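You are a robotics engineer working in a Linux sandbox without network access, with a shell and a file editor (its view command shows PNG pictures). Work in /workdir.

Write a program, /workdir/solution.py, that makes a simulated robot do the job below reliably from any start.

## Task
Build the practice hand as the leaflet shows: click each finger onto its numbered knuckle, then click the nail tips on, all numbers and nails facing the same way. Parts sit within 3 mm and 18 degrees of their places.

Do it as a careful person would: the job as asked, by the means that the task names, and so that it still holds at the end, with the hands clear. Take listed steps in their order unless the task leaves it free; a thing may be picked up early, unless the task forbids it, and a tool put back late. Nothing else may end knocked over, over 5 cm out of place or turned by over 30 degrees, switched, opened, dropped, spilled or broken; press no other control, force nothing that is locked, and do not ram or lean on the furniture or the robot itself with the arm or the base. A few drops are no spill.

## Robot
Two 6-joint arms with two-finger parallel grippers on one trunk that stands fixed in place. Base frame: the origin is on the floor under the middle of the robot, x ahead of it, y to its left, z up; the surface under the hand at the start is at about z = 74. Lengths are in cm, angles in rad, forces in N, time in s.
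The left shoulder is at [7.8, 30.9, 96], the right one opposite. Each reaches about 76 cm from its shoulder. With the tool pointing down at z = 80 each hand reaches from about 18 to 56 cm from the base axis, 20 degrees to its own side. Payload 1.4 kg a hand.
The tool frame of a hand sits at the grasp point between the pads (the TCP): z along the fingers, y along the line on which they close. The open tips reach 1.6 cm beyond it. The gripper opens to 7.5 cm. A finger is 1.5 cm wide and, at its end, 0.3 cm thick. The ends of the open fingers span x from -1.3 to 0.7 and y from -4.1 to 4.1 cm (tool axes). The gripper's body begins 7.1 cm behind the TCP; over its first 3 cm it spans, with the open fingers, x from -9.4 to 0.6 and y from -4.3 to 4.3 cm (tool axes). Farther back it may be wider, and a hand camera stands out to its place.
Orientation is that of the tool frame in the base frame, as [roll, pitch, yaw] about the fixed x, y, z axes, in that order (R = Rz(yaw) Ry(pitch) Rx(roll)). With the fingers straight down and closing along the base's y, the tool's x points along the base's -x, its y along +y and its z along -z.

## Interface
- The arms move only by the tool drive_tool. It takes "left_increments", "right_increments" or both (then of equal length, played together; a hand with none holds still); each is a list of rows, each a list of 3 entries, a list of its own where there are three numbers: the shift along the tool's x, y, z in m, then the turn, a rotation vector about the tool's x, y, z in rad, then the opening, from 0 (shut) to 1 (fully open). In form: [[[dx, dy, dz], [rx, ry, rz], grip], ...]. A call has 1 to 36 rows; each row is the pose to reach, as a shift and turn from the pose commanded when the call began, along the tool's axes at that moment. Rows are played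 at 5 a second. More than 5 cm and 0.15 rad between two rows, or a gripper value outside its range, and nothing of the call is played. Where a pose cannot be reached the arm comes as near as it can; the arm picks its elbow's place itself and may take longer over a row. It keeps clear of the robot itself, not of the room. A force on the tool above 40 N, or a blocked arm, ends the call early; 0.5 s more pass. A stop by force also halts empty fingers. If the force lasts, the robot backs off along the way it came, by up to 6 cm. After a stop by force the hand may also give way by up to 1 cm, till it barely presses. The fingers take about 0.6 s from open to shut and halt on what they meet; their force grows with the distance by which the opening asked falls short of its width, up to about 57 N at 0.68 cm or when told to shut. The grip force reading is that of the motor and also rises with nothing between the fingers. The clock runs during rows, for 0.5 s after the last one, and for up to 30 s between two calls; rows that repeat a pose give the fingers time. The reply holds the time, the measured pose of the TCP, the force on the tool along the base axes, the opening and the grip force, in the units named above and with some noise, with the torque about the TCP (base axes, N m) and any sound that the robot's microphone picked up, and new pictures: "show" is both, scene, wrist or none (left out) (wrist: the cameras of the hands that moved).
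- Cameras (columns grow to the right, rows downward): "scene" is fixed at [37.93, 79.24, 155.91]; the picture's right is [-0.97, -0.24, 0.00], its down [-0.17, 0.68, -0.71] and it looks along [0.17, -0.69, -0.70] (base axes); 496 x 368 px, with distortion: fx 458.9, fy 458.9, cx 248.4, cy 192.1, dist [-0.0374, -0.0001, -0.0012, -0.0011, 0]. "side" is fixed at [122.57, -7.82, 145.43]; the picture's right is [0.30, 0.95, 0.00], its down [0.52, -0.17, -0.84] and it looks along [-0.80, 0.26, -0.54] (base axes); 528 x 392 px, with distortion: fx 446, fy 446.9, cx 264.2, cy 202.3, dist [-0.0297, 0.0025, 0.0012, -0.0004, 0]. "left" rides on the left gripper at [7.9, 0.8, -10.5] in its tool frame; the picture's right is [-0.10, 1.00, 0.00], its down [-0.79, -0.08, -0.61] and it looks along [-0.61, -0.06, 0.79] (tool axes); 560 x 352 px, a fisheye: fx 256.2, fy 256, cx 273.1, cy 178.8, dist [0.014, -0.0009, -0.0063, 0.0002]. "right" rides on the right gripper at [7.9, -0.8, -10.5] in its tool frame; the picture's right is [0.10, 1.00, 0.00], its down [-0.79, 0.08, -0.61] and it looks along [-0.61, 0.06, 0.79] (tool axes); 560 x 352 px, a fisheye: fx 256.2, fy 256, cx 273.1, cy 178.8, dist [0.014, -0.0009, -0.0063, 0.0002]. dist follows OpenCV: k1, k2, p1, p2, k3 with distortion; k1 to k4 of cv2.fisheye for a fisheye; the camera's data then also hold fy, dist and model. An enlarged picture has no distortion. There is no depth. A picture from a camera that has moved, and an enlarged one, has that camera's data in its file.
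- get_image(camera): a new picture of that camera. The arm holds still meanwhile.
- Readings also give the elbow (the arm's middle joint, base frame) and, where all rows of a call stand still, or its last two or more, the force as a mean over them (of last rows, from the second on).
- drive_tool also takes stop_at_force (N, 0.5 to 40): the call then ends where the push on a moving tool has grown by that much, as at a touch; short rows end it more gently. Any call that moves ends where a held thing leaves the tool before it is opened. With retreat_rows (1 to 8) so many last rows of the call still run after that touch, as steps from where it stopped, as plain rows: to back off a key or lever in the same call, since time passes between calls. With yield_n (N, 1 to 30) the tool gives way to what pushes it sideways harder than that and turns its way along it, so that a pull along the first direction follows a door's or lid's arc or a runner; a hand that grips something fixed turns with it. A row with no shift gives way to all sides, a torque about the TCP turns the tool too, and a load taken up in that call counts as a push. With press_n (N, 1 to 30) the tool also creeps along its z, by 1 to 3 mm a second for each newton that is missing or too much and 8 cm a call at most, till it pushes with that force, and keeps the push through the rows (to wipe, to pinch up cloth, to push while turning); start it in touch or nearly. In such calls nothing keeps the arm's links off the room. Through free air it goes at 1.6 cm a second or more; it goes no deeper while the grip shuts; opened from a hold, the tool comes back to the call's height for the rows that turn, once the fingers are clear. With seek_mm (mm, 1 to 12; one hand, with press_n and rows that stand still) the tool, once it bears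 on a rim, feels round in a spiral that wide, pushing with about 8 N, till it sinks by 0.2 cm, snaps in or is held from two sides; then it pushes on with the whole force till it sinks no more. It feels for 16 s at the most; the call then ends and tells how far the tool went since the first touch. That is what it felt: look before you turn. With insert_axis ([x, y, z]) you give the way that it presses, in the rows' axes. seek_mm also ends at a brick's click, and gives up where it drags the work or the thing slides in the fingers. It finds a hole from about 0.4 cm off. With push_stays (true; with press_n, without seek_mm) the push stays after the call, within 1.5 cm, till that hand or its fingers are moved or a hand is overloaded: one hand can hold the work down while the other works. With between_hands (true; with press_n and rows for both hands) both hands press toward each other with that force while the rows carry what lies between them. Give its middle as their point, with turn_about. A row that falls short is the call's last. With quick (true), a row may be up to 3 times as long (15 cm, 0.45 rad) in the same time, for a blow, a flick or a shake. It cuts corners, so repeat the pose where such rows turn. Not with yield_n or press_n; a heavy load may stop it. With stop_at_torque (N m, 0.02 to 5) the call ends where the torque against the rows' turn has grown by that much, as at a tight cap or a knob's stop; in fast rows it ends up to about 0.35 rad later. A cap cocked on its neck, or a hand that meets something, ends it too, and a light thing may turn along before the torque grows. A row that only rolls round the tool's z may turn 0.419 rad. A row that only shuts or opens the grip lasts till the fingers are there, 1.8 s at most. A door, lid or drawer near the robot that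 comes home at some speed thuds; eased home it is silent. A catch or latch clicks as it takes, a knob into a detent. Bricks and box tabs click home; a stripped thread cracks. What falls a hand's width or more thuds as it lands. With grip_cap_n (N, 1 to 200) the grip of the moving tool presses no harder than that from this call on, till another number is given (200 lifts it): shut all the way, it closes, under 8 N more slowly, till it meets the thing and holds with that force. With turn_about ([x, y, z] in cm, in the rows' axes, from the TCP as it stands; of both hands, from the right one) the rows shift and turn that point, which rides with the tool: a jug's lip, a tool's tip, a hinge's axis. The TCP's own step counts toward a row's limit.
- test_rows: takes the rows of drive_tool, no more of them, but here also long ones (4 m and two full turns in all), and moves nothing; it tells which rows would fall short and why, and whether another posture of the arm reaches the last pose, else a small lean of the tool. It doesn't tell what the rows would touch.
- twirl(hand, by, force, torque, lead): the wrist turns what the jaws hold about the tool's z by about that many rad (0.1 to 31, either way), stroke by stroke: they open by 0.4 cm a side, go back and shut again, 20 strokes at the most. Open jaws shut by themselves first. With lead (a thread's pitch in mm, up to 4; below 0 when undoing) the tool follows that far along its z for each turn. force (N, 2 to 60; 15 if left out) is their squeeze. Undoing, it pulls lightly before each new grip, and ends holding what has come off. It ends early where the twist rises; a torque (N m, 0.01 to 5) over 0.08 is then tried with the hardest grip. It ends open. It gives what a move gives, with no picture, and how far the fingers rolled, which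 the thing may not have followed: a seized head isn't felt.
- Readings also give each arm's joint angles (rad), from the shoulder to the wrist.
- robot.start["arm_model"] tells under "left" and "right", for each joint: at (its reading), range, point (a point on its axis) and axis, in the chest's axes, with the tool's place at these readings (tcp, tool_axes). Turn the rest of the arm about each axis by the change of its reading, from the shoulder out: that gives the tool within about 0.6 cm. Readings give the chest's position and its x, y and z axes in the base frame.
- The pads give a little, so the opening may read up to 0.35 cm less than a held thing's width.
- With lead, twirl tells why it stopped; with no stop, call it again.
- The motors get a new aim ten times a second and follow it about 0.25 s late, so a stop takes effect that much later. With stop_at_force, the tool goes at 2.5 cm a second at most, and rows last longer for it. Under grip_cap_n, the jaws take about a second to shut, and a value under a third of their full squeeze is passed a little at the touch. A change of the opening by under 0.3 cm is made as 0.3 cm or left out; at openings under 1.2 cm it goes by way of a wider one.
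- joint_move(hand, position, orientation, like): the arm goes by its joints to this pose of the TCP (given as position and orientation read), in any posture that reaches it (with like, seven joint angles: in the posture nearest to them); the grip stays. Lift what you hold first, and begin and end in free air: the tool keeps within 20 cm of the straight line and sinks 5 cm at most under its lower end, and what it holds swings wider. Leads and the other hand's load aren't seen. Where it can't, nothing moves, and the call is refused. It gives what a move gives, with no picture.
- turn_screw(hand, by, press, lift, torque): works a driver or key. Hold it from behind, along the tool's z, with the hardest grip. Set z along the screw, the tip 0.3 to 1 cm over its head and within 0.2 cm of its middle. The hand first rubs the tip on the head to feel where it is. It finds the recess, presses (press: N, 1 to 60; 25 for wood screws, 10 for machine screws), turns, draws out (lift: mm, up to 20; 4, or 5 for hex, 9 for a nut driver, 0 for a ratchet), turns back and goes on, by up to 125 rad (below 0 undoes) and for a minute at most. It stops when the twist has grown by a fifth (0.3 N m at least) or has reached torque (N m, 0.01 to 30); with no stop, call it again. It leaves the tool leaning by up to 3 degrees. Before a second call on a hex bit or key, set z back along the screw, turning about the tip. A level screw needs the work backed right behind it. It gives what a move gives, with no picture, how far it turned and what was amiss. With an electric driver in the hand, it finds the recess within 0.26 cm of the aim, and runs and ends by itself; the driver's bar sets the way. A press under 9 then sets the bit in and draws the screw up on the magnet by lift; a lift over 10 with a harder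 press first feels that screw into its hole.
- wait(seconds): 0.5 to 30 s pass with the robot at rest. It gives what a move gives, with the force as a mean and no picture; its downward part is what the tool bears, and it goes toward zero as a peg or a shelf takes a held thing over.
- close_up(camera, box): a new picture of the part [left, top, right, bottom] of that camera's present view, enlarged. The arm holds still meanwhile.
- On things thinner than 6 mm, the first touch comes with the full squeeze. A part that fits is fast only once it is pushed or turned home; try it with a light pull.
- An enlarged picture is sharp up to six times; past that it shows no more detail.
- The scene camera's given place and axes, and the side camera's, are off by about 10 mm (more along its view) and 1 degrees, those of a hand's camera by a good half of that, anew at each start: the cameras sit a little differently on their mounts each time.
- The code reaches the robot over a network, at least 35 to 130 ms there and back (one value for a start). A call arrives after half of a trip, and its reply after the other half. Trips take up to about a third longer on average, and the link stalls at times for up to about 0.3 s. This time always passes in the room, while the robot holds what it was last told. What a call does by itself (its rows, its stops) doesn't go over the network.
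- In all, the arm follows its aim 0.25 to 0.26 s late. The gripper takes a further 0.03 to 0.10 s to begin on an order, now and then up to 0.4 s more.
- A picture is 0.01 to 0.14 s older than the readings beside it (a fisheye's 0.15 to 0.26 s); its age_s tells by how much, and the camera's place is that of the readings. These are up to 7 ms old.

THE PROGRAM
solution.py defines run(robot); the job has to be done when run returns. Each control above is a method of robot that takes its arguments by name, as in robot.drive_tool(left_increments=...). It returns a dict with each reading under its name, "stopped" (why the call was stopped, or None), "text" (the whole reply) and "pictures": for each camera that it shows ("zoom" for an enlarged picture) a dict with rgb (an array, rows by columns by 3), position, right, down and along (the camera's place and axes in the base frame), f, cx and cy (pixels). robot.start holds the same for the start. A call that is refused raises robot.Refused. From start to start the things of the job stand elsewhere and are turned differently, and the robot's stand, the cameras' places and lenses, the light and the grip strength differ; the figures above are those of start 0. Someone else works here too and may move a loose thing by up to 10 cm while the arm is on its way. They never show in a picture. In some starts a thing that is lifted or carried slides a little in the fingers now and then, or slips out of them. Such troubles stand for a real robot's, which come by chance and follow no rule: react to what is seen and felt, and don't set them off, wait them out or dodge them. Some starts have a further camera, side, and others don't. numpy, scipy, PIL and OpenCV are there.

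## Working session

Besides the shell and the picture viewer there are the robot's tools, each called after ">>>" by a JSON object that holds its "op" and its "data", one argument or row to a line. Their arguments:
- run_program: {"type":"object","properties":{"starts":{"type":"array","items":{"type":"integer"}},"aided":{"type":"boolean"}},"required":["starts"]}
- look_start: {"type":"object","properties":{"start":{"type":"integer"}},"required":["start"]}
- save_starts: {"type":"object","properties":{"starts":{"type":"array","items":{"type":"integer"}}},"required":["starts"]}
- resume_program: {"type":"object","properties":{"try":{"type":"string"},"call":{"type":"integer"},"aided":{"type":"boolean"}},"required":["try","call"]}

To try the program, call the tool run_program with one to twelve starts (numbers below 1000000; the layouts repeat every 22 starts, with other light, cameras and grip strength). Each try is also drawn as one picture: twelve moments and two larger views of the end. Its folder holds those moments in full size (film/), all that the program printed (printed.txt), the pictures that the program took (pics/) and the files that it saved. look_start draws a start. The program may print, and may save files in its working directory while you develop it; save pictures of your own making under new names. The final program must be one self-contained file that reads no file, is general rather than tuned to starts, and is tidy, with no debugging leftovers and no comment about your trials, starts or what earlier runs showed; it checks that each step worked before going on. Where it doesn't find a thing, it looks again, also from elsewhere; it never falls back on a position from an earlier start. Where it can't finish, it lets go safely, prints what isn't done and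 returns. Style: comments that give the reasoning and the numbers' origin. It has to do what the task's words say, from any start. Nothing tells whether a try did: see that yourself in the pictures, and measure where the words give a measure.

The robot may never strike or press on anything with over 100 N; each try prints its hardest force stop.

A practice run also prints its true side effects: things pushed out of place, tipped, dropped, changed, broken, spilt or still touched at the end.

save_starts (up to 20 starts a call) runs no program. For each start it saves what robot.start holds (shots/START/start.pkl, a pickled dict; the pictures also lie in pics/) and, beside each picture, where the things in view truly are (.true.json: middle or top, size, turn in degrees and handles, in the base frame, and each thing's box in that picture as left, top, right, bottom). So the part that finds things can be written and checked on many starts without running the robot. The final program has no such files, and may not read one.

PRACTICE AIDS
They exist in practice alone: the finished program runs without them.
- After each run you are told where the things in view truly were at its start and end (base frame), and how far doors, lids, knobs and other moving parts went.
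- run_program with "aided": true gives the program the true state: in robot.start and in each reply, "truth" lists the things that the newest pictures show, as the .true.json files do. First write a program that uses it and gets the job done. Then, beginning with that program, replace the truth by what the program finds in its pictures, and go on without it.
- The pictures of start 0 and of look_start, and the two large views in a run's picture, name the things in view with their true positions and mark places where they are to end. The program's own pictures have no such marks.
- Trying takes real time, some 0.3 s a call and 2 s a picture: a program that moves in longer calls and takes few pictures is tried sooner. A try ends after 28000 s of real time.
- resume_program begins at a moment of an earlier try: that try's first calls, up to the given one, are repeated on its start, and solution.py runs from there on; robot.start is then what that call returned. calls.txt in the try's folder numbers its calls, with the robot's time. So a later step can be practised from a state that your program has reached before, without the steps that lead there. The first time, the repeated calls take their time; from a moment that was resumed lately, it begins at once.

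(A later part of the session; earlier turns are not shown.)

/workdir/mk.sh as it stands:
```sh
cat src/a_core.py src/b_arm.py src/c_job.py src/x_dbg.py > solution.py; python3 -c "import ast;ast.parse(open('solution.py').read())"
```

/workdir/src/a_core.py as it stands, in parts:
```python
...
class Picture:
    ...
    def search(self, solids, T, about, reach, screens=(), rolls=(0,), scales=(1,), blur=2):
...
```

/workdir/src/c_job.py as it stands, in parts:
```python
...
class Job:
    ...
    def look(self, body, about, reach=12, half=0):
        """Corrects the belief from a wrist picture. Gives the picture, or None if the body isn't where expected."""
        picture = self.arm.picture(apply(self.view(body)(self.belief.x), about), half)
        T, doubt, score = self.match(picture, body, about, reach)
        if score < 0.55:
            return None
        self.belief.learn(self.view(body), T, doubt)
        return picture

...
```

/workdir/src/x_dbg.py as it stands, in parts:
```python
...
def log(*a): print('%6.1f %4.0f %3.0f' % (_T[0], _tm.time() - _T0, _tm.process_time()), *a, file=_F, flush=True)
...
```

View /workdir/pics/a.png

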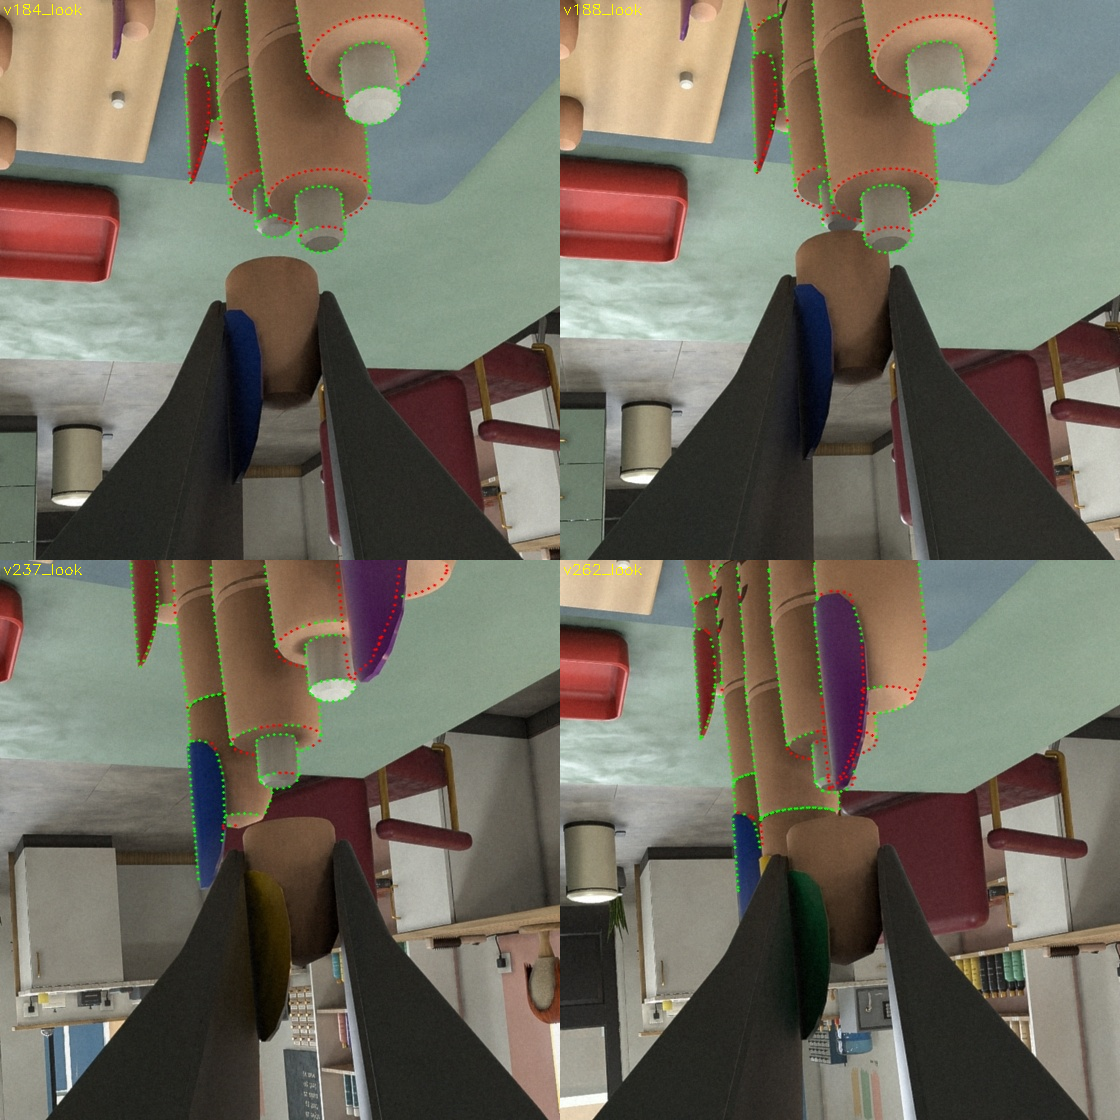

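```bash
cd /workdir; sed -i 's/if score < 0.55:/if score < (0.42 if half else 0.55):/' src/c_job.py; sh mk.sh
cat > dev/sum.py <<'E'
import sys,re,glob
for d in sorted(glob.glob('/workdir/runs/%s_start*'%sys.argv[1]),key=lambda d:int(d.split('start')[1])):
    try: L=open(d+'/log.txt').read().splitlines()
    except Exception: print(d,'no log'); continue
    out=[];peak=0;low=0
    for l in L:
        if 'PICK' in l: low=0
        if ' lower ' in l: low+=1
        m=re.search(r'press (\d+)',l)
        if m: peak=int(m.group(1))
        m=re.search(r' ON (\w+).* (\d+)$',l)
        if m: out.append('%s:%d%s'%(m.group(1)[:3],peak,'x%d'%low if low>1 else ''))
    print(d.split('/')[-1],L[-1].split()[0],' '.join(out))
    for l in L:
        if re.search('STOP|FAIL|picked False|TROUBLE|heard: (?!snap)',l): print('     ',l[:150])
        m=re.search(r'corr \[(.*?)\]',l)
        if m and max(abs(float(v)) for v in m.group(1).split())>2.5: print('     ',l[:150])
        m=re.search(r'hold (\S+) (\S+) ',l)
        if m and (float(m.group(2))>float(m.group(1))+.1 or float(m.group(1))<.5): print('     ',l[:170])
        m=re.search(r'move .* miss \[(.*?)\]',l)
        if m and max(abs(float(v)) for v in m.group(1).split())>1: print('     ',l[:150])
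E
python3 dev/sum.py 021
```

```text
021_start1 465.1 thu:27 ind:15 lit:21 mid:27 rin:21 red:15 blu:27 pur:13 yel:21 gre:21
       161.7  247   8      hold 0.45 0.53 [0.03 0.05 0.03] [-0.5  0.4] loose [-0.01  0.1   0.11] [-3.4 -0.6] BASE [-3.15  0.1   1.91] [-0.5  0.5 -0.3]
       201.5  314  10      hold 0.49 0.54 [0.03 0.07 0.06] [-0.2 -0.3] loose [-0.    0.15  0.14] [-2.5 -1.2] BASE [-3.05  0.12  2.28] [-0.1 -0.4 -0.4]
       300.0  487  15 #184  look 0 {'reach': 16, 'half': 85} q 0.49 corr [0. 0. 0.] FAIL
       303.7  497  15 #188  look 0 {'reach': 16, 'half': 85} q 0.49 corr [0. 0. 0.] FAIL
       391.4  656  19 #237  look 0 {'reach': 16, 'half': 85} q 0.53 corr [0. 0. 0.] FAIL
       435.2  727  21 #262  look 0 {'reach': 16, 'half': 85} q 0.51 corr [0. 0. 0.] FAIL
021_start9 495.4 thu:21 ind:21 lit:27 mid:21 rin:21 red:27 blu:21 pur:27 yel:21 gre:13
       467.7  789  19      hold 0.46 0.54 [0.04 0.02 0.06] [-0.2  0.7] loose [-0.02  0.08  0.1 ] [-2.7  1. ] BASE [-0.05 -0.06  1.48] [0.5 0.2 0.2]
```

>>> {"op": "run_program", "data": {
  "starts": [6,10,11,13,14,16,18,20,22,27,39,34]
}}

```text
start 6: the program ran to its end; ended at 520 s after 320 calls; force stops 0; side effects: ph blue is still touched; picture: runs/022_start6/film.png
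truly, at the start (base frame, cm): practice hand stand middle [51.4, 7.0, 82.5], turned -92.0 degrees; practice thumb middle [45.7, 26.9, 78.4], turned -92.0 degrees; red nail tip middle [49.9, -15.7, 78.0], turned -92.0 degrees; practice index finger middle [45.5, 19.9, 79.1], turned -92.0 degrees; blue nail tip middle [44.7, -5.1, 78.0], turned -92.0 degrees; practice middle finger middle [51.4, 30.2, 79.6], turned -92.0 degrees; yellow nail tip middle [44.2, -19.1, 78.0], turned -92.0 degrees; practice ring finger middle [45.9, 33.9, 79.3], turned -92.0 degrees; green nail tip middle [44.4, -12.1, 78.0], turned -92.0 degrees; practice little finger middle [51.2, 23.2, 78.6], turned -92.0 degrees; purple nail tip middle [50.1, -8.7, 78.0], turned -92.0 degrees; nail peg block middle [47.3, -12.2, 75.8], turned -92.0 degrees; scrap tray middle [48.5, -37.5, 75.2], turned -90.0 degrees; finger peg block middle [48.5, 26.8, 76.0], turned -92.0 degrees
truly, at the end (base frame, cm): practice hand stand middle [51.4, 7.0, 82.5], turned -92.0 degrees; practice thumb middle [51.2, 1.4, 86.4], turned -91.0 degrees; red nail tip middle [51.1, 1.4, 89.7], turned -92.0 degrees; practice index finger middle [51.3, 4.5, 91.6], turned -92.0 degrees; blue nail tip middle [46.5, 7.6, 96.4], turned -95.0 degrees; practice middle finger middle [51.4, 6.7, 92.5], turned -92.0 degrees; yellow nail tip middle [44.2, -19.1, 78.0], turned -92.0 degrees; practice ring finger middle [51.4, 8.8, 92.0], turned -92.0 degrees; green nail tip middle [44.5, -12.1, 78.0], turned -92.0 degrees; practice little finger middle [51.5, 10.9, 90.4], turned -89.0 degrees; purple nail tip middle [50.2, -8.8, 78.0], turned -92.0 degrees; practice hand board middle [56.4, 7.6, 74.4], turned -92.0 degrees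; finger peg block middle [48.4, 26.8, 76.0], turned -92.0 degrees; nail peg block middle [47.3, -12.2, 75.8], turned -92.0 degrees; scrap tray middle [48.5, -37.5, 75.2], turned -90.0 degrees; practice hand leaflet middle [85.0, 26.0, 87.3], turned -90.0 degrees
STOPPED 328.6 stopped in row 10 (left hand): the arm was blocked; the commanded pose is now the measured one
STOPPED 452.9 stopped in row 10 (left hand): the arm was blocked; the commanded pose is now the measured one
Stopped: the blue nail tip would not go on

start 10: the program ran to its end; ended at 453 s after 257 calls; force stops 0; side effects: none; picture: runs/022_start10/film.png
truly, at the start (base frame, cm): practice hand stand middle [51.4, 18.8, 82.5], turned -87.0 degrees; practice thumb middle [44.2, 38.3, 78.4], turned -87.0 degrees; red nail tip middle [51.7, -3.9, 78.0], turned -87.0 degrees; practice index finger middle [44.5, 31.3, 79.1], turned -87.0 degrees; blue nail tip middle [45.6, 6.3, 78.0], turned -87.0 degrees; practice middle finger middle [49.6, 42.0, 79.6], turned -87.0 degrees; yellow nail tip middle [46.3, -7.7, 78.0], turned -87.0 degrees; practice ring finger middle [43.9, 45.3, 79.3], turned -87.0 degrees; green nail tip middle [45.9, -0.7, 78.0], turned -87.0 degrees; practice little finger middle [50.0, 35.0, 78.6], turned -87.0 degrees; purple nail tip middle [51.4, 3.1, 78.0], turned -87.0 degrees; nail peg block middle [48.8, -0.5, 75.8], turned -87.0 degrees; finger peg block middle [47.0, 38.4, 76.0], turned -87.0 degrees; practice hand board middle [56.4, 19.8, 74.4], turned -87.0 degrees; scrap tray middle [48.5, -22.5, 75.2], turned -90.0 degrees
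truly, at the end (base frame, cm): practice hand stand middle [51.4, 18.8, 82.5], turned -87.0 degrees; practice thumb middle [51.6, 13.2, 86.4], turned -88.0 degrees; red nail tip middle [51.6, 13.2, 89.7], turned -87.0 degrees; practice index finger middle [51.5, 16.4, 91.6], turned -84.0 degrees; blue nail tip middle [51.4, 16.3, 95.6], turned -88.0 degrees; practice middle finger middle [51.4, 18.5, 92.5], turned -86.0 degrees; yellow nail tip middle [51.4, 18.5, 97.0], turned -88.0 degrees; practice ring finger middle [51.3, 20.6, 92.0], turned -90.0 degrees; green nail tip middle [51.3, 20.6, 96.2], turned -87.0 degrees; practice little finger middle [51.2, 22.7, 90.4], turned -86.0 degrees; purple nail tip middle [51.2, 22.7, 93.9], turned -89.0 degrees; finger peg block middle [47.0, 38.4, 76.0], turned -87.0 degrees; scrap tray middle [48.5, -22.5, 75.2], turned -90.0 degrees

start 11: the program ran to its end; ended at 438 s after 252 calls; force stops 0; side effects: none; picture: runs/022_start11/film.png
truly, at the start (base frame, cm): practice hand stand middle [52.0, 16.4, 82.5], turned -91.0 degrees; practice thumb middle [46.1, 36.3, 78.4], turned -91.0 degrees; red nail tip middle [50.8, -6.3, 78.0], turned -91.0 degrees; practice index finger middle [46.0, 29.3, 79.1], turned -91.0 degrees; blue nail tip middle [45.4, 4.3, 78.0], turned -91.0 degrees; practice middle finger middle [51.8, 39.7, 79.6], turned -91.0 degrees; yellow nail tip middle [45.2, -9.7, 78.0], turned -91.0 degrees; practice ring finger middle [46.3, 43.3, 79.3], turned -91.0 degrees; green nail tip middle [45.3, -2.7, 78.0], turned -91.0 degrees; practice little finger middle [51.7, 32.7, 78.6], turned -91.0 degrees; purple nail tip middle [51.0, 0.7, 78.0], turned -91.0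 degrees; nail peg block middle [48.2, -2.8, 75.8], turned -91.0 degrees; finger peg block middle [48.9, 36.2, 76.0], turned -91.0 degrees; scrap tray middle [48.5, -27.5, 75.2], turned -90.0 degrees
truly, at the end (base frame, cm): practice hand stand middle [52.0, 16.4, 82.5], turned -91.0 degrees; practice thumb middle [51.9, 10.8, 86.4], turned -91.0 degrees; red nail tip middle [51.9, 10.8, 89.8], turned -90.0 degrees; practice index finger middle [52.0, 13.9, 91.6], turned -88.0 degrees; blue nail tip middle [51.9, 13.9, 95.6], turned -92.0 degrees; practice middle finger middle [52.0, 16.1, 92.5], turned -96.0 degrees; yellow nail tip middle [52.0, 16.1, 97.0], turned -91.0 degrees; practice ring finger middle [52.1, 18.2, 92.0], turned -92.0 degrees; green nail tip middle [52.1, 18.2, 96.2], turned -91.0 degrees; practice little finger middle [52.1, 20.3, 90.4], turned -90.0 degrees; purple nail tip middle [52.1, 20.3, 93.9], turned -91.0 degrees; finger peg block middle [48.8, 36.2, 76.0], turned -91.0 degrees; scrap tray middle [48.5, -27.5, 75.2], turned -90.0 degrees

start 13: the program ran to its end; ended at 479 s after 272 calls; force stops 0; side effects: none; picture: runs/022_start13/film.png
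truly, at the start (base frame, cm): practice hand stand middle [51.7, 17.2, 82.5], turned -89.0 degrees; practice thumb middle [45.2, 36.9, 78.4], turned -89.0 degrees; red nail tip middle [51.2, -5.6, 78.0], turned -89.0 degrees; practice index finger middle [45.3, 29.9, 79.1], turned -89.0 degrees; blue nail tip middle [45.5, 4.9, 78.0], turned -89.0 degrees; practice middle finger middle [50.8, 40.4, 79.6], turned -89.0 degrees; yellow nail tip middle [45.6, -9.1, 78.0], turned -89.0 degrees; practice ring finger middle [45.2, 43.9, 79.3], turned -89.0 degrees; green nail tip middle [45.6, -2.1, 78.0], turned -89.0 degrees; practice little finger middle [50.9, 33.4, 78.6], turned -89.0 degrees; purple nail tip middle [51.1, 1.4, 78.0], turned -89.0 degrees; nail peg block middle [48.4, -2.1, 75.8], turned -89.0 degrees; finger peg block middle [48.0, 36.9, 76.0], turned -89.0 degrees; scrap tray middle [48.5, -22.5, 75.2], turned -90.0 degrees
truly, at the end (base frame, cm): practice hand stand middle [51.7, 17.2, 82.5], turned -89.0 degrees; practice thumb middle [51.8, 11.6, 86.4], turned -90.0 degrees; red nail tip middle [51.7, 11.6, 89.7], turned -89.0 degrees; practice index finger middle [51.8, 14.7, 91.6], turned -89.0 degrees; blue nail tip middle [51.7, 14.7, 95.6], turned -89.0 degrees; practice middle finger middle [51.7, 16.9, 92.5], turned -88.0 degrees; yellow nail tip middle [51.7, 16.9, 97.0], turned -89.0 degrees; practice ring finger middle [51.7, 19.0, 92.0], turned -91.0 degrees; green nail tip middle [51.7, 19.0, 96.3], turned -89.0 degrees; practice little finger middle [51.7, 21.1, 90.4], turned -87.0 degrees; purple nail tip middle [51.6, 21.1, 93.9], turned -90.0 degrees; finger peg block middle [47.9, 36.9, 76.0], turned -90.0 degrees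; scrap tray middle [48.5, -22.5, 75.2], turned -90.0 degrees

start 14: the program ran to its end; ended at 462 s after 252 calls; force stops 0; side effects: none; picture: runs/022_start14/film.png
truly, at the start (base frame, cm): practice hand stand middle [47.0, 11.1, 82.5], turned -92.0 degrees; practice thumb middle [41.3, 31.0, 78.4], turned -92.0 degrees; red nail tip middle [45.5, -11.7, 78.0], turned -92.0 degrees; practice index finger middle [41.1, 24.0, 79.1], turned -92.0 degrees; blue nail tip middle [40.2, -1.0, 78.0], turned -92.0 degrees; practice middle finger middle [47.1, 34.3, 79.6], turned -92.0 degrees; yellow nail tip middle [39.8, -15.0, 78.0], turned -92.0 degrees; practice ring finger middle [41.6, 38.0, 79.3], turned -92.0 degrees; green nail tip middle [40.0, -8.0, 78.0], turned -92.0 degrees; practice little finger middle [46.8, 27.3, 78.6], turned -92.0 degrees; purple nail tip middle [45.7, -4.7, 78.0], turned -92.0 degrees; nail peg block middle [42.9, -8.1, 75.8], turned -92.0 degrees; finger peg block middle [44.1, 30.9, 76.0], turned -92.0 degrees; practice hand board middle [52.0, 11.6, 74.4], turned -92.0 degrees; scrap tray middle [43.5, -32.5, 75.2], turned -90.0 degrees
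truly, at the end (base frame, cm): practice hand stand middle [47.0, 11.1, 82.5], turned -92.0 degrees; practice thumb middle [46.8, 5.4, 86.4], turned -92.0 degrees; red nail tip middle [46.7, 5.4, 89.7], turned -92.0 degrees; practice index finger middle [46.9, 8.6, 91.6], turned -88.0 degrees; blue nail tip middle [46.9, 8.6, 95.6], turned -92.0 degrees; practice middle finger middle [47.0, 10.7, 92.5], turned -90.0 degrees; yellow nail tip middle [47.0, 10.7, 97.0], turned -92.0 degrees; practice ring finger middle [47.0, 12.9, 92.0], turned -92.0 degrees; green nail tip middle [47.0, 12.8, 96.2], turned -91.0 degrees; practice little finger middle [47.1, 15.0, 90.4], turned -91.0 degrees; purple nail tip middle [47.1, 15.0, 94.0], turned -91.0 degrees; finger peg block middle [44.1, 30.9, 76.0], turned -92.0 degrees; scrap tray middle [43.5, -32.5, 75.2], turned -90.0 degrees

start 16: the program ran to its end; ended at 483 s after 277 calls; force stops 0; side effects: none; picture: runs/022_start16/film.png
truly, at the start (base frame, cm): practice hand stand middle [51.8, 19.2, 82.5], turned -89.0 degrees; practice thumb middle [45.0, 38.8, 78.4], turned -89.0 degrees; red nail tip middle [51.6, -3.6, 78.0], turned -89.0 degrees; practice index finger middle [45.1, 31.8, 79.1], turned -89.0 degrees; blue nail tip middle [45.7, 6.8, 78.0], turned -89.0 degrees; practice middle finger middle [50.5, 42.4, 79.6], turned -89.0 degrees; yellow nail tip middle [46.0, -7.2, 78.0], turned -89.0 degrees; practice ring finger middle [44.8, 45.8, 79.3], turned -89.0 degrees; green nail tip middle [45.9, -0.2, 78.0], turned -89.0 degrees; practice little finger middle [50.7, 35.4, 78.6], turned -89.0 degrees; purple nail tip middle [51.4, 3.4, 78.0], turned -89.0 degrees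; nail peg block middle [48.7, -0.1, 75.8], turned -89.0 degrees; finger peg block middle [47.8, 38.9, 76.0], turned -89.0 degrees; scrap tray middle [48.5, -22.5, 75.2], turned -90.0 degrees
truly, at the end (base frame, cm): practice hand stand middle [51.8, 19.2, 82.5], turned -89.0 degrees; practice thumb middle [51.9, 13.6, 86.4], turned -88.0 degrees; red nail tip middle [51.9, 13.6, 89.7], turned -87.0 degrees; practice index finger middle [51.8, 16.7, 91.6], turned -87.0 degrees; blue nail tip middle [51.8, 16.7, 95.6], turned -89.0 degrees; practice middle finger middle [51.8, 18.9, 92.5], turned -87.0 degrees; yellow nail tip middle [51.8, 18.9, 97.0], turned -93.0 degrees; practice ring finger middle [51.7, 21.0, 92.0], turned -91.0 degrees; green nail tip middle [51.7, 21.0, 96.2], turned -87.0 degrees; practice little finger middle [51.7, 23.1, 90.4], turned -86.0 degrees; purple nail tip middle [51.6, 23.2, 93.9], turned -89.0 degrees; finger peg block middle [47.7, 38.8, 76.0], turned -89.0 degrees; scrap tray middle [48.5, -22.5, 75.2], turned -90.0 degrees

start 18: the program ran to its end; ended at 465 s after 255 calls; force stops 0; side effects: none; picture: runs/022_start18/film.png
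truly, at the start (base frame, cm): practice hand stand middle [51.9, 12.0, 82.5], turned -90.0 degrees; practice thumb middle [45.5, 31.8, 78.4], turned -90.0 degrees; red nail tip middle [51.2, -10.7, 78.0], turned -90.0 degrees; practice index finger middle [45.6, 24.8, 79.1], turned -90.0 degrees; blue nail tip middle [45.6, -0.2, 78.0], turned -90.0 degrees; practice middle finger middle [51.1, 35.3, 79.6], turned -90.0 degrees; yellow nail tip middle [45.6, -14.2, 78.0], turned -90.0 degrees; practice ring finger middle [45.5, 38.8, 79.3], turned -90.0 degrees; green nail tip middle [45.6, -7.2, 78.0], turned -90.0 degrees; practice little finger middle [51.1, 28.3, 78.6], turned -90.0 degrees; purple nail tip middle [51.2, -3.7, 78.0], turned -90.0 degrees; nail peg block middle [48.5, -7.2, 75.8], turned -90.0 degrees; scrap tray middle [48.5, -27.5, 75.2], turned -90.0 degrees; finger peg block middle [48.3, 31.8, 76.0], turned -90.0 degrees
truly, at the end (base frame, cm): practice hand stand middle [51.9, 12.0, 82.5], turned -90.0 degrees; practice thumb middle [51.9, 6.4, 86.4], turned -90.0 degrees; red nail tip middle [51.9, 6.4, 89.7], turned -93.0 degrees; practice index finger middle [51.9, 9.5, 91.6], turned -90.0 degrees; blue nail tip middle [51.9, 9.5, 95.6], turned -90.0 degrees; practice middle finger middle [51.9, 11.7, 92.5], turned -90.0 degrees; yellow nail tip middle [51.8, 11.7, 97.0], turned -88.0 degrees; practice ring finger middle [51.9, 13.8, 92.0], turned -91.0 degrees; green nail tip middle [51.9, 13.8, 96.2], turned -89.0 degrees; practice little finger middle [51.9, 15.9, 90.4], turned -88.0 degrees; purple nail tip middle [51.9, 15.9, 93.9], turned -90.0 degrees; finger peg block middle [48.2, 31.7, 76.0], turned -90.0 degrees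; scrap tray middle [48.5, -27.5, 75.2], turned -90.0 degrees

start 20: the program ran to its end; ended at 449 s after 273 calls; force stops 0; side effects: none; picture: runs/022_start20/film.png
truly, at the start (base frame, cm): practice hand stand middle [51.2, 16.7, 82.5], turned -90.0 degrees; practice thumb middle [45.0, 36.4, 78.4], turned -90.0 degrees; red nail tip middle [50.4, -6.1, 78.0], turned -90.0 degrees; practice index finger middle [45.0, 29.4, 79.1], turned -90.0 degrees; blue nail tip middle [44.8, 4.4, 78.0], turned -90.0 degrees; practice middle finger middle [50.6, 39.9, 79.6], turned -90.0 degrees; yellow nail tip middle [44.8, -9.6, 78.0], turned -90.0 degrees; practice ring finger middle [45.0, 43.4, 79.3], turned -90.0 degrees; green nail tip middle [44.8, -2.6, 78.0], turned -90.0 degrees; practice little finger middle [50.6, 32.9, 78.6], turned -90.0 degrees; purple nail tip middle [50.4, 0.9, 78.0], turned -90.0 degrees; nail peg block middle [47.7, -2.6, 75.8], turned -90.0 degrees; finger peg block middle [47.8, 36.4, 76.0], turned -90.0 degrees; scrap tray middle [48.5, -22.5, 75.2], turned -90.0 degrees
truly, at the end (base frame, cm): practice hand stand middle [51.2, 16.7, 82.5], turned -90.0 degrees; practice thumb middle [51.2, 11.0, 86.4], turned -90.0 degrees; red nail tip middle [51.2, 11.0, 89.7], turned -91.0 degrees; practice index finger middle [51.2, 14.2, 91.6], turned -89.0 degrees; blue nail tip middle [51.2, 14.2, 95.6], turned -92.0 degrees; practice middle finger middle [51.2, 16.3, 92.5], turned -91.0 degrees; yellow nail tip middle [51.2, 16.4, 97.0], turned -93.0 degrees; practice ring finger middle [51.2, 18.5, 92.0], turned -93.0 degrees; green nail tip middle [51.2, 18.5, 96.2], turned -90.0 degrees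; practice little finger middle [51.2, 20.6, 90.4], turned -89.0 degrees; purple nail tip middle [51.2, 20.6, 93.9], turned -89.0 degrees; finger peg block middle [47.7, 36.4, 76.0], turned -90.0 degrees; scrap tray middle [48.5, -22.5, 75.2], turned -90.0 degrees

start 22: the program ran to its end; ended at 531 s after 305 calls; force stops 0; side effects: none; picture: runs/022_start22/film.png
truly, at the start (base frame, cm): practice hand stand middle [51.9, 6.1, 82.5], turned -89.0 degrees; practice thumb middle [45.2, 25.7, 78.4], turned -89.0 degrees; red nail tip middle [51.7, -16.7, 78.0], turned -89.0 degrees; practice index finger middle [45.3, 18.7, 79.1], turned -89.0 degrees; blue nail tip middle [45.8, -6.3, 78.0], turned -89.0 degrees; practice middle finger middle [50.7, 29.3, 79.6], turned -89.0 degrees; yellow nail tip middle [46.1, -20.3, 78.0], turned -89.0 degrees; practice ring finger middle [45.0, 32.7, 79.3], turned -89.0 degrees; green nail tip middle [46.0, -13.3, 78.0], turned -89.0 degrees; practice little finger middle [50.8, 22.3, 78.6], turned -89.0 degrees; purple nail tip middle [51.5, -9.7, 78.0], turned -89.0 degrees; scrap tray middle [48.5, -32.5, 75.2], turned -90.0 degrees; nail peg block middle [48.8, -13.2, 75.8], turned -89.0 degrees; finger peg block middle [48.0, 25.8, 76.0], turned -89.0 degrees
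truly, at the end (base frame, cm): practice hand stand middle [51.9, 6.1, 82.5], turned -89.0 degrees; practice thumb middle [52.0, 0.5, 86.4], turned -89.0 degrees; red nail tip middle [52.0, 0.5, 89.7], turned -89.0 degrees; practice index finger middle [52.0, 3.6, 91.6], turned -89.0 degrees; blue nail tip middle [51.9, 3.6, 95.6], turned -88.0 degrees; practice middle finger middle [51.9, 5.8, 92.5], turned -90.0 degrees; yellow nail tip middle [51.9, 5.8, 97.0], turned -87.0 degrees; practice ring finger middle [51.9, 7.9, 92.0], turned -89.0 degrees; green nail tip middle [51.8, 7.9, 96.2], turned -88.0 degrees; practice little finger middle [51.8, 10.0, 90.4], turned -85.0 degrees; purple nail tip middle [51.8, 10.0, 93.9], turned -88.0 degrees; scrap tray middle [48.5, -32.5, 75.2], turned -90.0 degrees; finger peg block middle [47.8, 25.7, 76.0], turned -89.0 degrees

start 27: the program ran to its end; ended at 487 s after 346 calls; force stops 0; side effects: ph ring is still touched; picture: runs/022_start27/film.png
truly, at the start (base frame, cm): practice hand stand middle [56.1, 27.3, 82.5], turned -93.0 degrees; practice thumb middle [50.8, 47.3, 78.4], turned -93.0 degrees; red nail tip middle [54.3, 4.6, 78.0], turned -93.0 degrees; practice index finger middle [50.4, 40.3, 79.1], turned -93.0 degrees; blue nail tip middle [49.2, 15.3, 78.0], turned -93.0 degrees; practice middle finger middle [56.5, 50.5, 79.6], turned -93.0 degrees; yellow nail tip middle [48.5, 1.3, 78.0], turned -93.0 degrees; practice ring finger middle [51.1, 54.3, 79.3], turned -93.0 degrees; green nail tip middle [48.9, 8.3, 78.0], turned -93.0 degrees; practice little finger middle [56.2, 43.5, 78.6], turned -93.0 degrees; purple nail tip middle [54.6, 11.6, 78.0],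 turned -93.0 degrees; nail peg block middle [51.7, 8.2, 75.8], turned -93.0 degrees; practice hand board middle [61.1, 27.8, 74.4], turned -93.0 degrees; scrap tray middle [53.5, -17.5, 75.2], turned -90.0 degrees; finger peg block middle [53.5, 47.1, 76.0], turned -93.0 degrees
truly, at the end (base frame, cm): practice hand stand middle [55.3, 26.9, 82.5], turned -84.0 degrees; practice thumb middle [55.9, 21.3, 86.4], turned -84.0 degrees; red nail tip middle [54.3, 4.5, 78.0], turned -93.0 degrees; practice index finger middle [55.6, 24.4, 91.6], turned -84.0 degrees; blue nail tip middle [49.2, 15.2, 78.0], turned -93.0 degrees; practice middle finger middle [55.3, 26.6, 92.5], turned -83.0 degrees; yellow nail tip middle [48.5, 1.3, 78.0], turned -93.0 degrees; practice ring finger middle [57.0, 29.9, 93.9], turned -91.0 degrees; green nail tip middle [48.8, 8.3, 78.0], turned -93.0 degrees; practice little finger middle [54.9, 30.8, 90.4], turned -83.0 degrees; purple nail tip middle [54.6, 11.5, 78.0], turned -93.0 degrees; practice hand board middle [61.1, 27.7, 74.4], turned -93.0 degrees; finger peg block middle [53.3, 46.9, 76.0], turned -93.0 degrees; nail peg block middle [51.7, 8.1, 75.8], turned -93.0 degrees; practice hand leaflet middle [90.0, 46.0, 87.3], turned -90.0 degrees
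Stopped: the ring finger would not go on

start 39: the program ran to its end; ended at 425 s after 279 calls; force stops 0; side effects: ph ring is still touched; picture: runs/022_start39/film.png
truly, at the start (base frame, cm): practice hand stand middle [51.3, 3.5, 82.5], turned -90.0 degrees; practice thumb middle [45.0, 23.3, 78.4], turned -90.0 degrees; red nail tip middle [50.4, -19.2, 78.0], turned -90.0 degrees; practice index finger middle [45.0, 16.3, 79.1], turned -90.0 degrees; blue nail tip middle [44.9, -8.7, 78.0], turned -90.0 degrees; practice middle finger middle [50.6, 26.8, 79.6], turned -90.0 degrees; yellow nail tip middle [44.8, -22.7, 78.0], turned -90.0 degrees; practice ring finger middle [45.1, 30.3, 79.3], turned -90.0 degrees; green nail tip middle [44.8, -15.7, 78.0], turned -90.0 degrees; practice little finger middle [50.6, 19.8, 78.6], turned -90.0 degrees; purple nail tip middle [50.5, -12.2, 78.0], turned -90.0 degrees; nail peg block middle [47.7, -15.7, 75.8], turned -90.0 degrees; scrap tray middle [48.5, -37.5, 75.2], turned -90.0 degrees; finger peg block middle [47.8, 23.3, 76.0], turned -90.0 degrees
truly, at the end (base frame, cm): practice hand stand middle [51.3, 3.5, 82.5], turned -90.0 degrees; practice thumb middle [51.3, -2.1, 86.4], turned -89.0 degrees; red nail tip middle [50.4, -19.2, 78.0], turned -90.0 degrees; practice index finger middle [51.3, 1.0, 91.6], turned -88.0 degrees; blue nail tip middle [44.9, -8.7, 78.0], turned -90.0 degrees; practice middle finger middle [51.3, 3.2, 92.5], turned -88.0 degrees; yellow nail tip middle [44.8, -22.7, 78.0], turned -90.0 degrees; practice ring finger middle [50.5, 6.0, 93.2], turned -93.0 degrees; green nail tip middle [44.8, -15.7, 78.0], turned -90.0 degrees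; practice little finger middle [51.3, 7.4, 90.4], turned -89.0 degrees; purple nail tip middle [50.5, -12.2, 78.0], turned -90.0 degrees; practice hand board middle [56.3, 4.3, 74.4], turned -90.0 degrees; finger peg block middle [47.7, 23.3, 76.0], turned -90.0 degrees; nail peg block middle [47.7, -15.7, 75.8], turned -90.0 degrees; scrap tray middle [48.5, -37.5, 75.2], turned -90.0 degrees; practice hand leaflet middle [85.0, 26.0, 87.3], turned -90.0 degrees
STOPPED 228.4 stopped in row 12 (left hand): the arm was blocked; the commanded pose is now the measured one
Stopped: the ring finger would not go on

start 34: the program ran to its end; ended at 460 s after 260 calls; force stops 0; side effects: none; picture: runs/022_start34/film.png
truly, at the start (base frame, cm): practice hand stand middle [47.3, 8.2, 82.5], turned -89.0 degrees; practice thumb middle [40.8, 27.9, 78.4], turned -89.0 degrees; red nail tip middle [46.7, -14.6, 78.0], turned -89.0 degrees; practice index finger middle [40.9, 20.9, 79.1], turned -89.0 degrees; blue nail tip middle [41.0, -4.1, 78.0], turned -89.0 degrees; practice middle finger middle [46.4, 31.4, 79.6], turned -89.0 degrees; yellow nail tip middle [41.1, -18.1, 78.0], turned -89.0 degrees; practice ring finger middle [40.7, 34.9, 79.3], turned -89.0 degrees; green nail tip middle [41.1, -11.1, 78.0], turned -89.0 degrees; practice little finger middle [46.4, 24.4, 78.6], turned -89.0 degrees; purple nail tip middle [46.7, -7.6, 78.0], turned -89.0 degrees; scrap tray middle [43.5, -32.5, 75.2], turned -90.0 degrees; nail peg block middle [43.9, -11.1, 75.8], turned -89.0 degrees; finger peg block middle [43.6, 27.9, 76.0], turned -89.0 degrees
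truly, at the end (base frame, cm): practice hand stand middle [47.3, 8.2, 82.5], turned -90.0 degrees; practice thumb middle [47.3, 2.6, 86.4], turned -93.0 degrees; red nail tip middle [47.2, 2.6, 89.7], turned -89.0 degrees; practice index finger middle [47.3, 5.7, 91.6], turned -87.0 degrees; blue nail tip middle [47.2, 5.8, 95.6], turned -91.0 degrees; practice middle finger middle [47.3, 7.9, 92.5], turned -88.0 degrees; yellow nail tip middle [47.2, 8.0, 97.0], turned -91.0 degrees; practice ring finger middle [47.3, 10.0, 92.0], turned -96.0 degrees; green nail tip middle [47.3, 10.0, 96.2], turned -90.0 degrees; practice little finger middle [47.3, 12.1, 90.4], turned -89.0 degrees; purple nail tip middle [47.2, 12.2, 93.9], turned -89.0 degrees; scrap tray middle [43.5, -32.5, 75.2], turned -90.0 degrees; finger peg block middle [43.6, 28.0, 76.0], turned -90.0 degrees
```

```bash
cd /workdir; python3 dev/sum.py 022 | cut -c1-170 | awk '/^022/{n=0} {if(n++<9)print}'
```

```text
022_start6 520.1 thu:27 ind:21 lit:31 mid:15 rin:21 red:27
       197.9  306   9      hold 0.42 0.49 [0.02 0.09 0.1 ] [ 0.2 -0.4] loose [-0.01  0.2   0.18] [-1.8 -1.6] BASE [-2.9  -0.    2.07] [ 0.5 -0.6 -0.1]
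       295.8  485  13      hold 0.59 0.71 [ 0.04 -0.07  0.04] [-0.3  1.6] loose [ 0.08 -0.24 -0.07] [0.8 2.4] BASE [-2.82 -0.5   1.9 ] [0.5 2.1 0.5]
       328.6  552  14 #181 STOPPED stopped in row 10 (left hand): the arm was blocked; the commanded pose is now the measured one
       331.4  558  14 #183   move left 1 to [50.22  4.03 97.54] miss [-0.27  0.6  -1.05] [ 0.9  2.3 -1.4]
       356.5  607  15 #205   move left 1 to [49.8   4.49 97.54] miss [-0.73  0.25 -1.35] [ 1.1  3.1 -0.4]
       377.9  648  15 #219   move left 1 to [49.79  4.51 97.55] miss [-1.59  0.99 -1.27] [ 2.4  4.6 -2.5]
       401.1  698  16 #239   move left 1 to [49.82  4.47 97.54] miss [-0.9   0.14 -1.43] [ 1.4  3.  -1.3]
       418.4  736  16 #251   move left 1 to [48.56  4.94 97.54] miss [-0.68  0.24 -1.01] [ 1.2  2.9 -1. ]
022_start10 453.4 thu:21 ind:27 lit:21 mid:21 rin:27 red:21 blu:27 pur:21 yel:21 gre:27
       329.6  515  14      hold 0.47 0.53 [0.11 0.06 0.06] [-0.3  0.4] loose [0.16 0.09 0.07] [-0.4 -0.7] BASE [-2.87  0.11  2.07] [-0.7  0.1 -0.4]
022_start11 437.9 thu:21 ind:15 lit:21 mid:21 rin:21 red:13 blu:27 pur:21 yel:21 gre:21
       147.2  216   9      hold 0.49 0.56 [-0.01  0.01  0.06] [-0.1  0.1] loose [-0.07  0.11  0.19] [-3.8 -1.3] BASE [-3.13 -0.08  2.2 ] [-0.1 -0.2 -0.2]
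       187.1  274  10      hold 0.45 0.47 [0.03 0.04 0.04] [ 0.4 -0. ] loose [0.02 0.11 0.05] [ 1.1 -0.1] BASE [-3.1   0.04  2.01] [ 0.4  0.1 -0.3]
       271.1  409  14      hold 0.53 0.69 [ 0.06 -0.08  0.01] [-0.2  1.5] loose [ 0.03 -0.16 -0.03] [0.1 3.3] BASE [-2.92 -0.4   1.63] [0.3 3.6 0.2]
       409.7  656  19      hold 0.49 0.55 [0.03 0.02 0.06] [-0.4  1.2] loose [-0.01  0.08  0.1 ] [-2.6  1.1] BASE [-0.04  0.    1.38] [-0.1  0.6 -0. ]
022_start13 478.5 thu:15 ind:27 lit:21 mid:21 rin:15 red:13 blu:21 pur:13 yel:27 gre:13
       161.7  245   9      hold 0.47 0.56 [0.06 0.04 0.07] [-0.2  0.2] loose [0.02 0.13 0.17] [-3.4 -1.3] BASE [-3.18  0.14  2.16] [ 0.2 -0.  -0.2]
       203.1  303  10      hold 0.43 0.52 [0.01 0.04 0.06] [-0.  -0.2] loose [-0.04  0.15  0.19] [-4.1 -1.7] BASE [-3.04  0.21  2.1 ] [ 0.3 -0.1 -0.1]
       297.9  447  15      hold 0.47 0.63 [ 0.04 -0.05  0.06] [-0.4  1.5] loose [ 0.01 -0.12  0.03] [-0.8  3.2] BASE [-3.15 -0.61  1.84] [-0.9  3.2  0.2]
022_start14 462.2 thu:21 ind:27 lit:27 mid:21 rin:21 red:27 blu:27 pur:21 yel:21 gre:15
       190.9  287  10      hold 0.43 0.52 [0.03 0.05 0.07] [-0.1 -0.2] loose [-0.    0.16  0.16] [-2.5 -1.4] BASE [-3.07  0.07  2.08] [-0.1 -0.  -0.3]
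       433.3  701  19      hold 0.49 0.54 [0.03 0.01 0.06] [-0.4  1.3] loose [-0.01  0.09  0.1 ] [-2.6  0.9] BASE [-0.11 -0.22  1.56] [-0.1  0.5 -0.3]
022_start16 482.7 thu:15 ind:21 lit:21 mid:21 rin:15 red:13 blu:21 pur:21 yel:21 gre:21
       214.0  296  12      hold 0.35 0.34 [-0.02 -0.    0.01] [ 0.  -0.2] loose [-0.27  0.32 -0.11] [-0.6  1.4] BASE [-3.21 -0.08  1.97] [ 0.2  0.1 -0.2]
       358.9  535  18      hold 0.44 0.51 [0.07 0.08 0.04] [-0.6  1. ] loose [0.07 0.02 0.03] [-1.8  1.4] BASE [-3.01 -0.    1.8 ] [-1.2  1.4 -0.4]
       403.3  610  19      hold 0.24 0.53 [0.01 0.02 0.05] [-0.2  0.1] loose [-0.04  0.2   0.09] [-2.4  1.1] BASE [-3.15 -0.05  2.02] [-2.5  1.1 -0.2]
       406.4  617  20      hold 0.47 0.49 [ 0.01 -0.    0.01] [ 0.1 -0.2] loose [ 0.04 -0.01  0.  ] [ 0.7 -0.1] BASE [-0.08 -0.19  1.43] [-0.1  0.5 -0.8]
       447.8  695  20      hold 0.31 0.58 [0.03 0.01 0.11] [-0.3  0.7] loose [-0.1   0.01  0.17] [-5.   2.6] BASE [-2.99  0.06  1.98] [-5.2  2.5  0.3]
022_start18 465.3 thu:27 ind:15 lit:27 mid:15 rin:21 red:21 blu:21 pur:13 yel:13 gre:15
       202.7  283  10      hold 0.49 0.52 [0.04 0.05 0.05] [ 0.2 -0.2] loose [0.03 0.08 0.05] [ 0.4 -0.2] BASE [-3.16  0.08  1.96] [ 0.6  0.2 -0.2]
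       345.9  528  16      hold 0.48 0.47 [0.07 0.03 0.04] [-0.2  0.4] loose [0.01 0.14 0.09] [-1.7 -0.6] BASE [-2.94 -0.09  1.88] [-0.3  0.3 -0.2]
022_start20 449.0 thu:21 ind:15 lit:21 mid:27 rin:15 red:13 blu:13 pur:15 yel:13 gre:13
022_start22 531.0 thu:15 ind:15 lit:21 mid:21 rin:21 red:21 blu:27 pur:27 yel:27 gre:27
       202.2  296  10      hold 0.48 0.51 [0.02 0.03 0.05] [-0.2 -0.2] loose [0.03 0.   0.08] [-3.3 -1.4] BASE [-3.08  0.02  2.09] [ 0.1 -0.3 -0.1]
022_start27 486.5 thu:27 ind:27 lit:21 mid:27
       162.5  243   8 #97   move left 5 to [56.38 50.88 85.88] miss [-0.19 -0.3  -1.03] [ 0.7  0.2 -0.9]
       190.1  270   9      hold 0.49 0.52 [-0.04 -0.01  0.08] [ 0.2 -0.6] loose [-0.06  0.02  0.13] [-1.2 -1.8] BASE [-3.16  0.53  2.61] [ 0.4 -0.7  0.5]
       258.5  387  11      hold 0.64 0.75 [0.   0.05 0.1 ] [-0.2 -0.4] loose [-0.01  0.08  0.15] [-2.5 -1.8] BASE [0.46 0.42 1.7 ] [ 0.5 -3.1  0.2]
       269.8  420  12 #177  look 0 {'reach': 16, 'half': 85} q 0.41 corr [0. 0. 0.] FAIL
       331.9  561  13 #223   move left 1 to [58.36 31.36 95.36] miss [-0.1  -1.02  0.1 ] [0.6 0.3 0.8]
       373.1  648  14 #257  look 0 {'reach': 16, 'half': 85} q 0.22 corr [0. 0. 0.] FAIL
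       384.5  676  14 #267  look 0 {'reach': 16, 'half': 85} q 0.23 corr [0. 0. 0.] FAIL
       404.5  718  15 #281  look 0 {'reach': 16, 'half': 85} q 0.14 corr [0. 0. 0.] FAIL
022_start34 460.1 thu:21 ind:27 lit:21 mid:21 rin:21 red:27 blu:27 pur:27 yel:21 gre:13
       433.9  707  18      hold 0.46 0.55 [ 0.01 -0.02  0.05] [-0.   0.6] loose [-0.11  0.28  0.14] [-1.7  0.8] BASE [-2.93 -0.15  1.9 ] [-0.2  0.9  0.1]
       436.8  713  18      hold 0.45 0.55 [-0.   -0.01  0.05] [-0.2  0.7] loose [-0.08  0.06  0.13] [-5.2  0.9] BASE [-0.02  0.05  1.38] [0.2 0.6 0.2]
022_start39 424.9 thu:27 ind:21 lit:21 mid:15
       228.4  358  10 #129 STOPPED stopped in row 12 (left hand): the arm was blocked; the commanded pose is now the measured one
       231.6  365  10 #131   move left 1 to [49.98  6.96 96.02] miss [ 0.14  0.04 -1.58] [ 0.5  1.3 -0.5]
       231.6  366  10      hold 0.42 0.49 [ 0.08  0.03 -0.  ] [ 0.5 -0.6] loose [ 0.16 -0.07  0.06] [-3.9 -3.1] BASE [-0.2   0.37  0.39] [ 1.5  0.8 -0.1]
       233.6  370  10 #133   move left 1 to [50.25  6.76 96.07] miss [-0.15  0.36 -1.15] [-0.   2.3 -0.1]
       251.6  406  10 #145   move left 1 to [50.17  7.28 96.07] miss [-0.13 -0.08 -1.09] [-0.   1.8  0.1]
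       251.6  408  11      hold 0.42 0.54 [ 0.07  0.04 -0.  ] [ 0.5 -0.5] loose [ 0.2  -0.16  0.11] [-5.7 -4. ] BASE [-0.17  0.37  0.99] [-4.6 -2.6 -0.1]
       265.9  438  11 #157   move left 1 to [50.46  6.37 96.09] miss [-0.1   0.09 -1.43] [-0.2  2.1 -0. ]
       277.9  467  11 #167   move left 1 to [50.46  6.36 96.09] miss [-0.07  0.1  -1.52] [-0.4  2.4 -0. ]
```

```bash
cd /workdir; sed -n '/PICK blue/,$p' runs/022_start6/log.txt | cut -c8-190 | head -36
```

```text
 458  12 PICK blue nail tip
 461  12 #155   move left 5 to [43.39 -5.35 82.77] miss [-0.13 -0.29  0.1 ] [ 0.1 -0.   0.1]
 462  12 #156  look 2 {'reach': 40} q 0.76 corr [ 0.11  0.43 -0.01] 
 463  12 #157   move left 2 to [43.31 -5.46 78.18] miss [0.11 0.1  0.09] [-0.1  0.  -0.2]
 465  12 #158  look 2 {} q 0.73 corr [0.   0.02 0.08] 
 465  12    trim True 1 [0.11 0.13 0.17] -> [ 0.13 -0.01  0.12] [[-4.0, 2.0], [-22.0, 19.0], [-15.0, 9.0]]
 471  13 #161  look 2 {} q 0.73 corr [-0.14 -0.02  0.04] 
 476  13 #162   move left 1 to [43.4  -5.51 80.38] miss [-0.03 -0.02 -0.13] [0.2 0.1 0.1]
 476  13 picked True left 1.63 [1.13 0.01 2.02]
 482  13 #163   move left 5 to [47.1   4.22 97.68] miss [-0.11 -0.23  0.11] [-0.1  0.1  0.2]
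 483  13 #164  look 0 {'reach': 40} q 0.68 corr [0.05 0.08 0.07] 
 485  13 #165  look 0 {'reach': 16, 'half': 85} q 0.58 corr [ 0.13 -0.09 -0.01] 
 485  13      hold 0.59 0.71 [ 0.04 -0.07  0.04] [-0.3  1.6] loose [ 0.08 -0.24 -0.07] [0.8 2.4] BASE [-2.82 -0.5   1.9 ] [0.5 2.1 0.5]
 490  13 #166   move left 2 to [49.92  4.41 97.54] miss [-0.   -0.05  0.18] [-0.2 -0.1 -0. ]
 491  13 #167  look 0 {'reach': 16, 'half': 85} q 0.52 corr [-0.12 -0.15 -0.04] 
 491  13      hold 0.71 0.71 [ 0. -0.  0.] [-0.1  0. ] loose [ 0.   -0.01  0.  ] [-0.3  0. ] BASE [-0.12 -0.21  1.74] [-0.2  0.  -0. ]
 498  13    trim True 2 [-0.13 -0.2   0.94] -> [ 0.03 -0.02  0.5 ] [[-4.0, 2.0], [-22.0, 16.0], [-15.0, 9.0]]
 499  14 #170  look 0 {'reach': 16, 'half': 85} q 0.50 corr [-0.06 -0.12  0.  ] 
 499  14      hold 0.70 0.70 [0.   0.01 0.01] [-0.1 -0. ] loose [-0.    0.02  0.01] [-0.1 -0. ] BASE [-0.04 -0.12  1.31] [0.  0.4 0.2]
 505  14    trim True 2 [-0.04 -0.12  0.51] -> [-0.04 -0.05  0.37] [[-6.0, 2.0], [-22.0, 16.0], [-15.0, 9.0]]
 507  14 #173    lower 0.67 base [ 0.02 -0.08  0.9 ] [-0.7, 0.6, 0.5]
 514  14 #174    press 6.0 base [ 0.15 -0.08  0.61] [-2.2, 0.3, 2.5]
 520  14 #175    press 9.0 base [ 0.16 -0.07  0.61] [-1.4, 0.3, 6.1]
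 526  14 #176    press 13.0 base [ 0.16 -0.1   0.6 ] [0.4, -0.9, 5.9]
 531  14 #177    press 15.0 base [ 0.11 -0.1   0.62] [-2.5, 0.3, 2.1]
 536  14 #178    press 21.0 base [ 0.12 -0.11  0.57] [-3.8, 0.7, 2.7]
 542  14 #179    press 27.0 base [ 0.13 -0.14  0.61] [-0.8, -0.1, 4.4]
 548  14 #180    press 31.0 base [ 0.11 -0.15  0.57] [-6.0, 1.6, 1.8]
 552  14 #181 STOPPED stopped in row 10 (left hand): the arm was blocked; the commanded pose is now the measured one
 552  14 #181    press 35.0 base [ 0.39 -0.47  0.55] [-2.6, 1.6, 4.3]
 558  14 #183   move left 1 to [50.22  4.03 97.54] miss [-0.27  0.6  -1.05] [ 0.9  2.3 -1.4]
 559  14 #184  look 0 {'reach': 16, 'half': 85} q 0.52 corr [ 0.05 -0.09  0.09] 
 559  14      hold 0.70 0.71 [ 0.   -0.01  0.01] [-0.1  0. ] loose [ 0.01 -0.05 -0.01] [-0.4  0. ] BASE [0.03 0.16 0.62] [1.4 2.2 0.4]
 562  14 #185   move left 1 to [49.83  4.49 97.54] miss [-0.05  0.17 -0.93] [ 0.5  1.5 -0.7]
 579  14    trim False 8 [-0.1   0.21 -0.15] -> [-0.83  0.48  0.36] [[-6.0, 5.0], [-26.0, 18.0], [-12.0, 9.0]]
 580  14 #194  look 0 {'reach': 16, 'half': 85} q 0.52 corr [0.04 0.05 0.02] 
```

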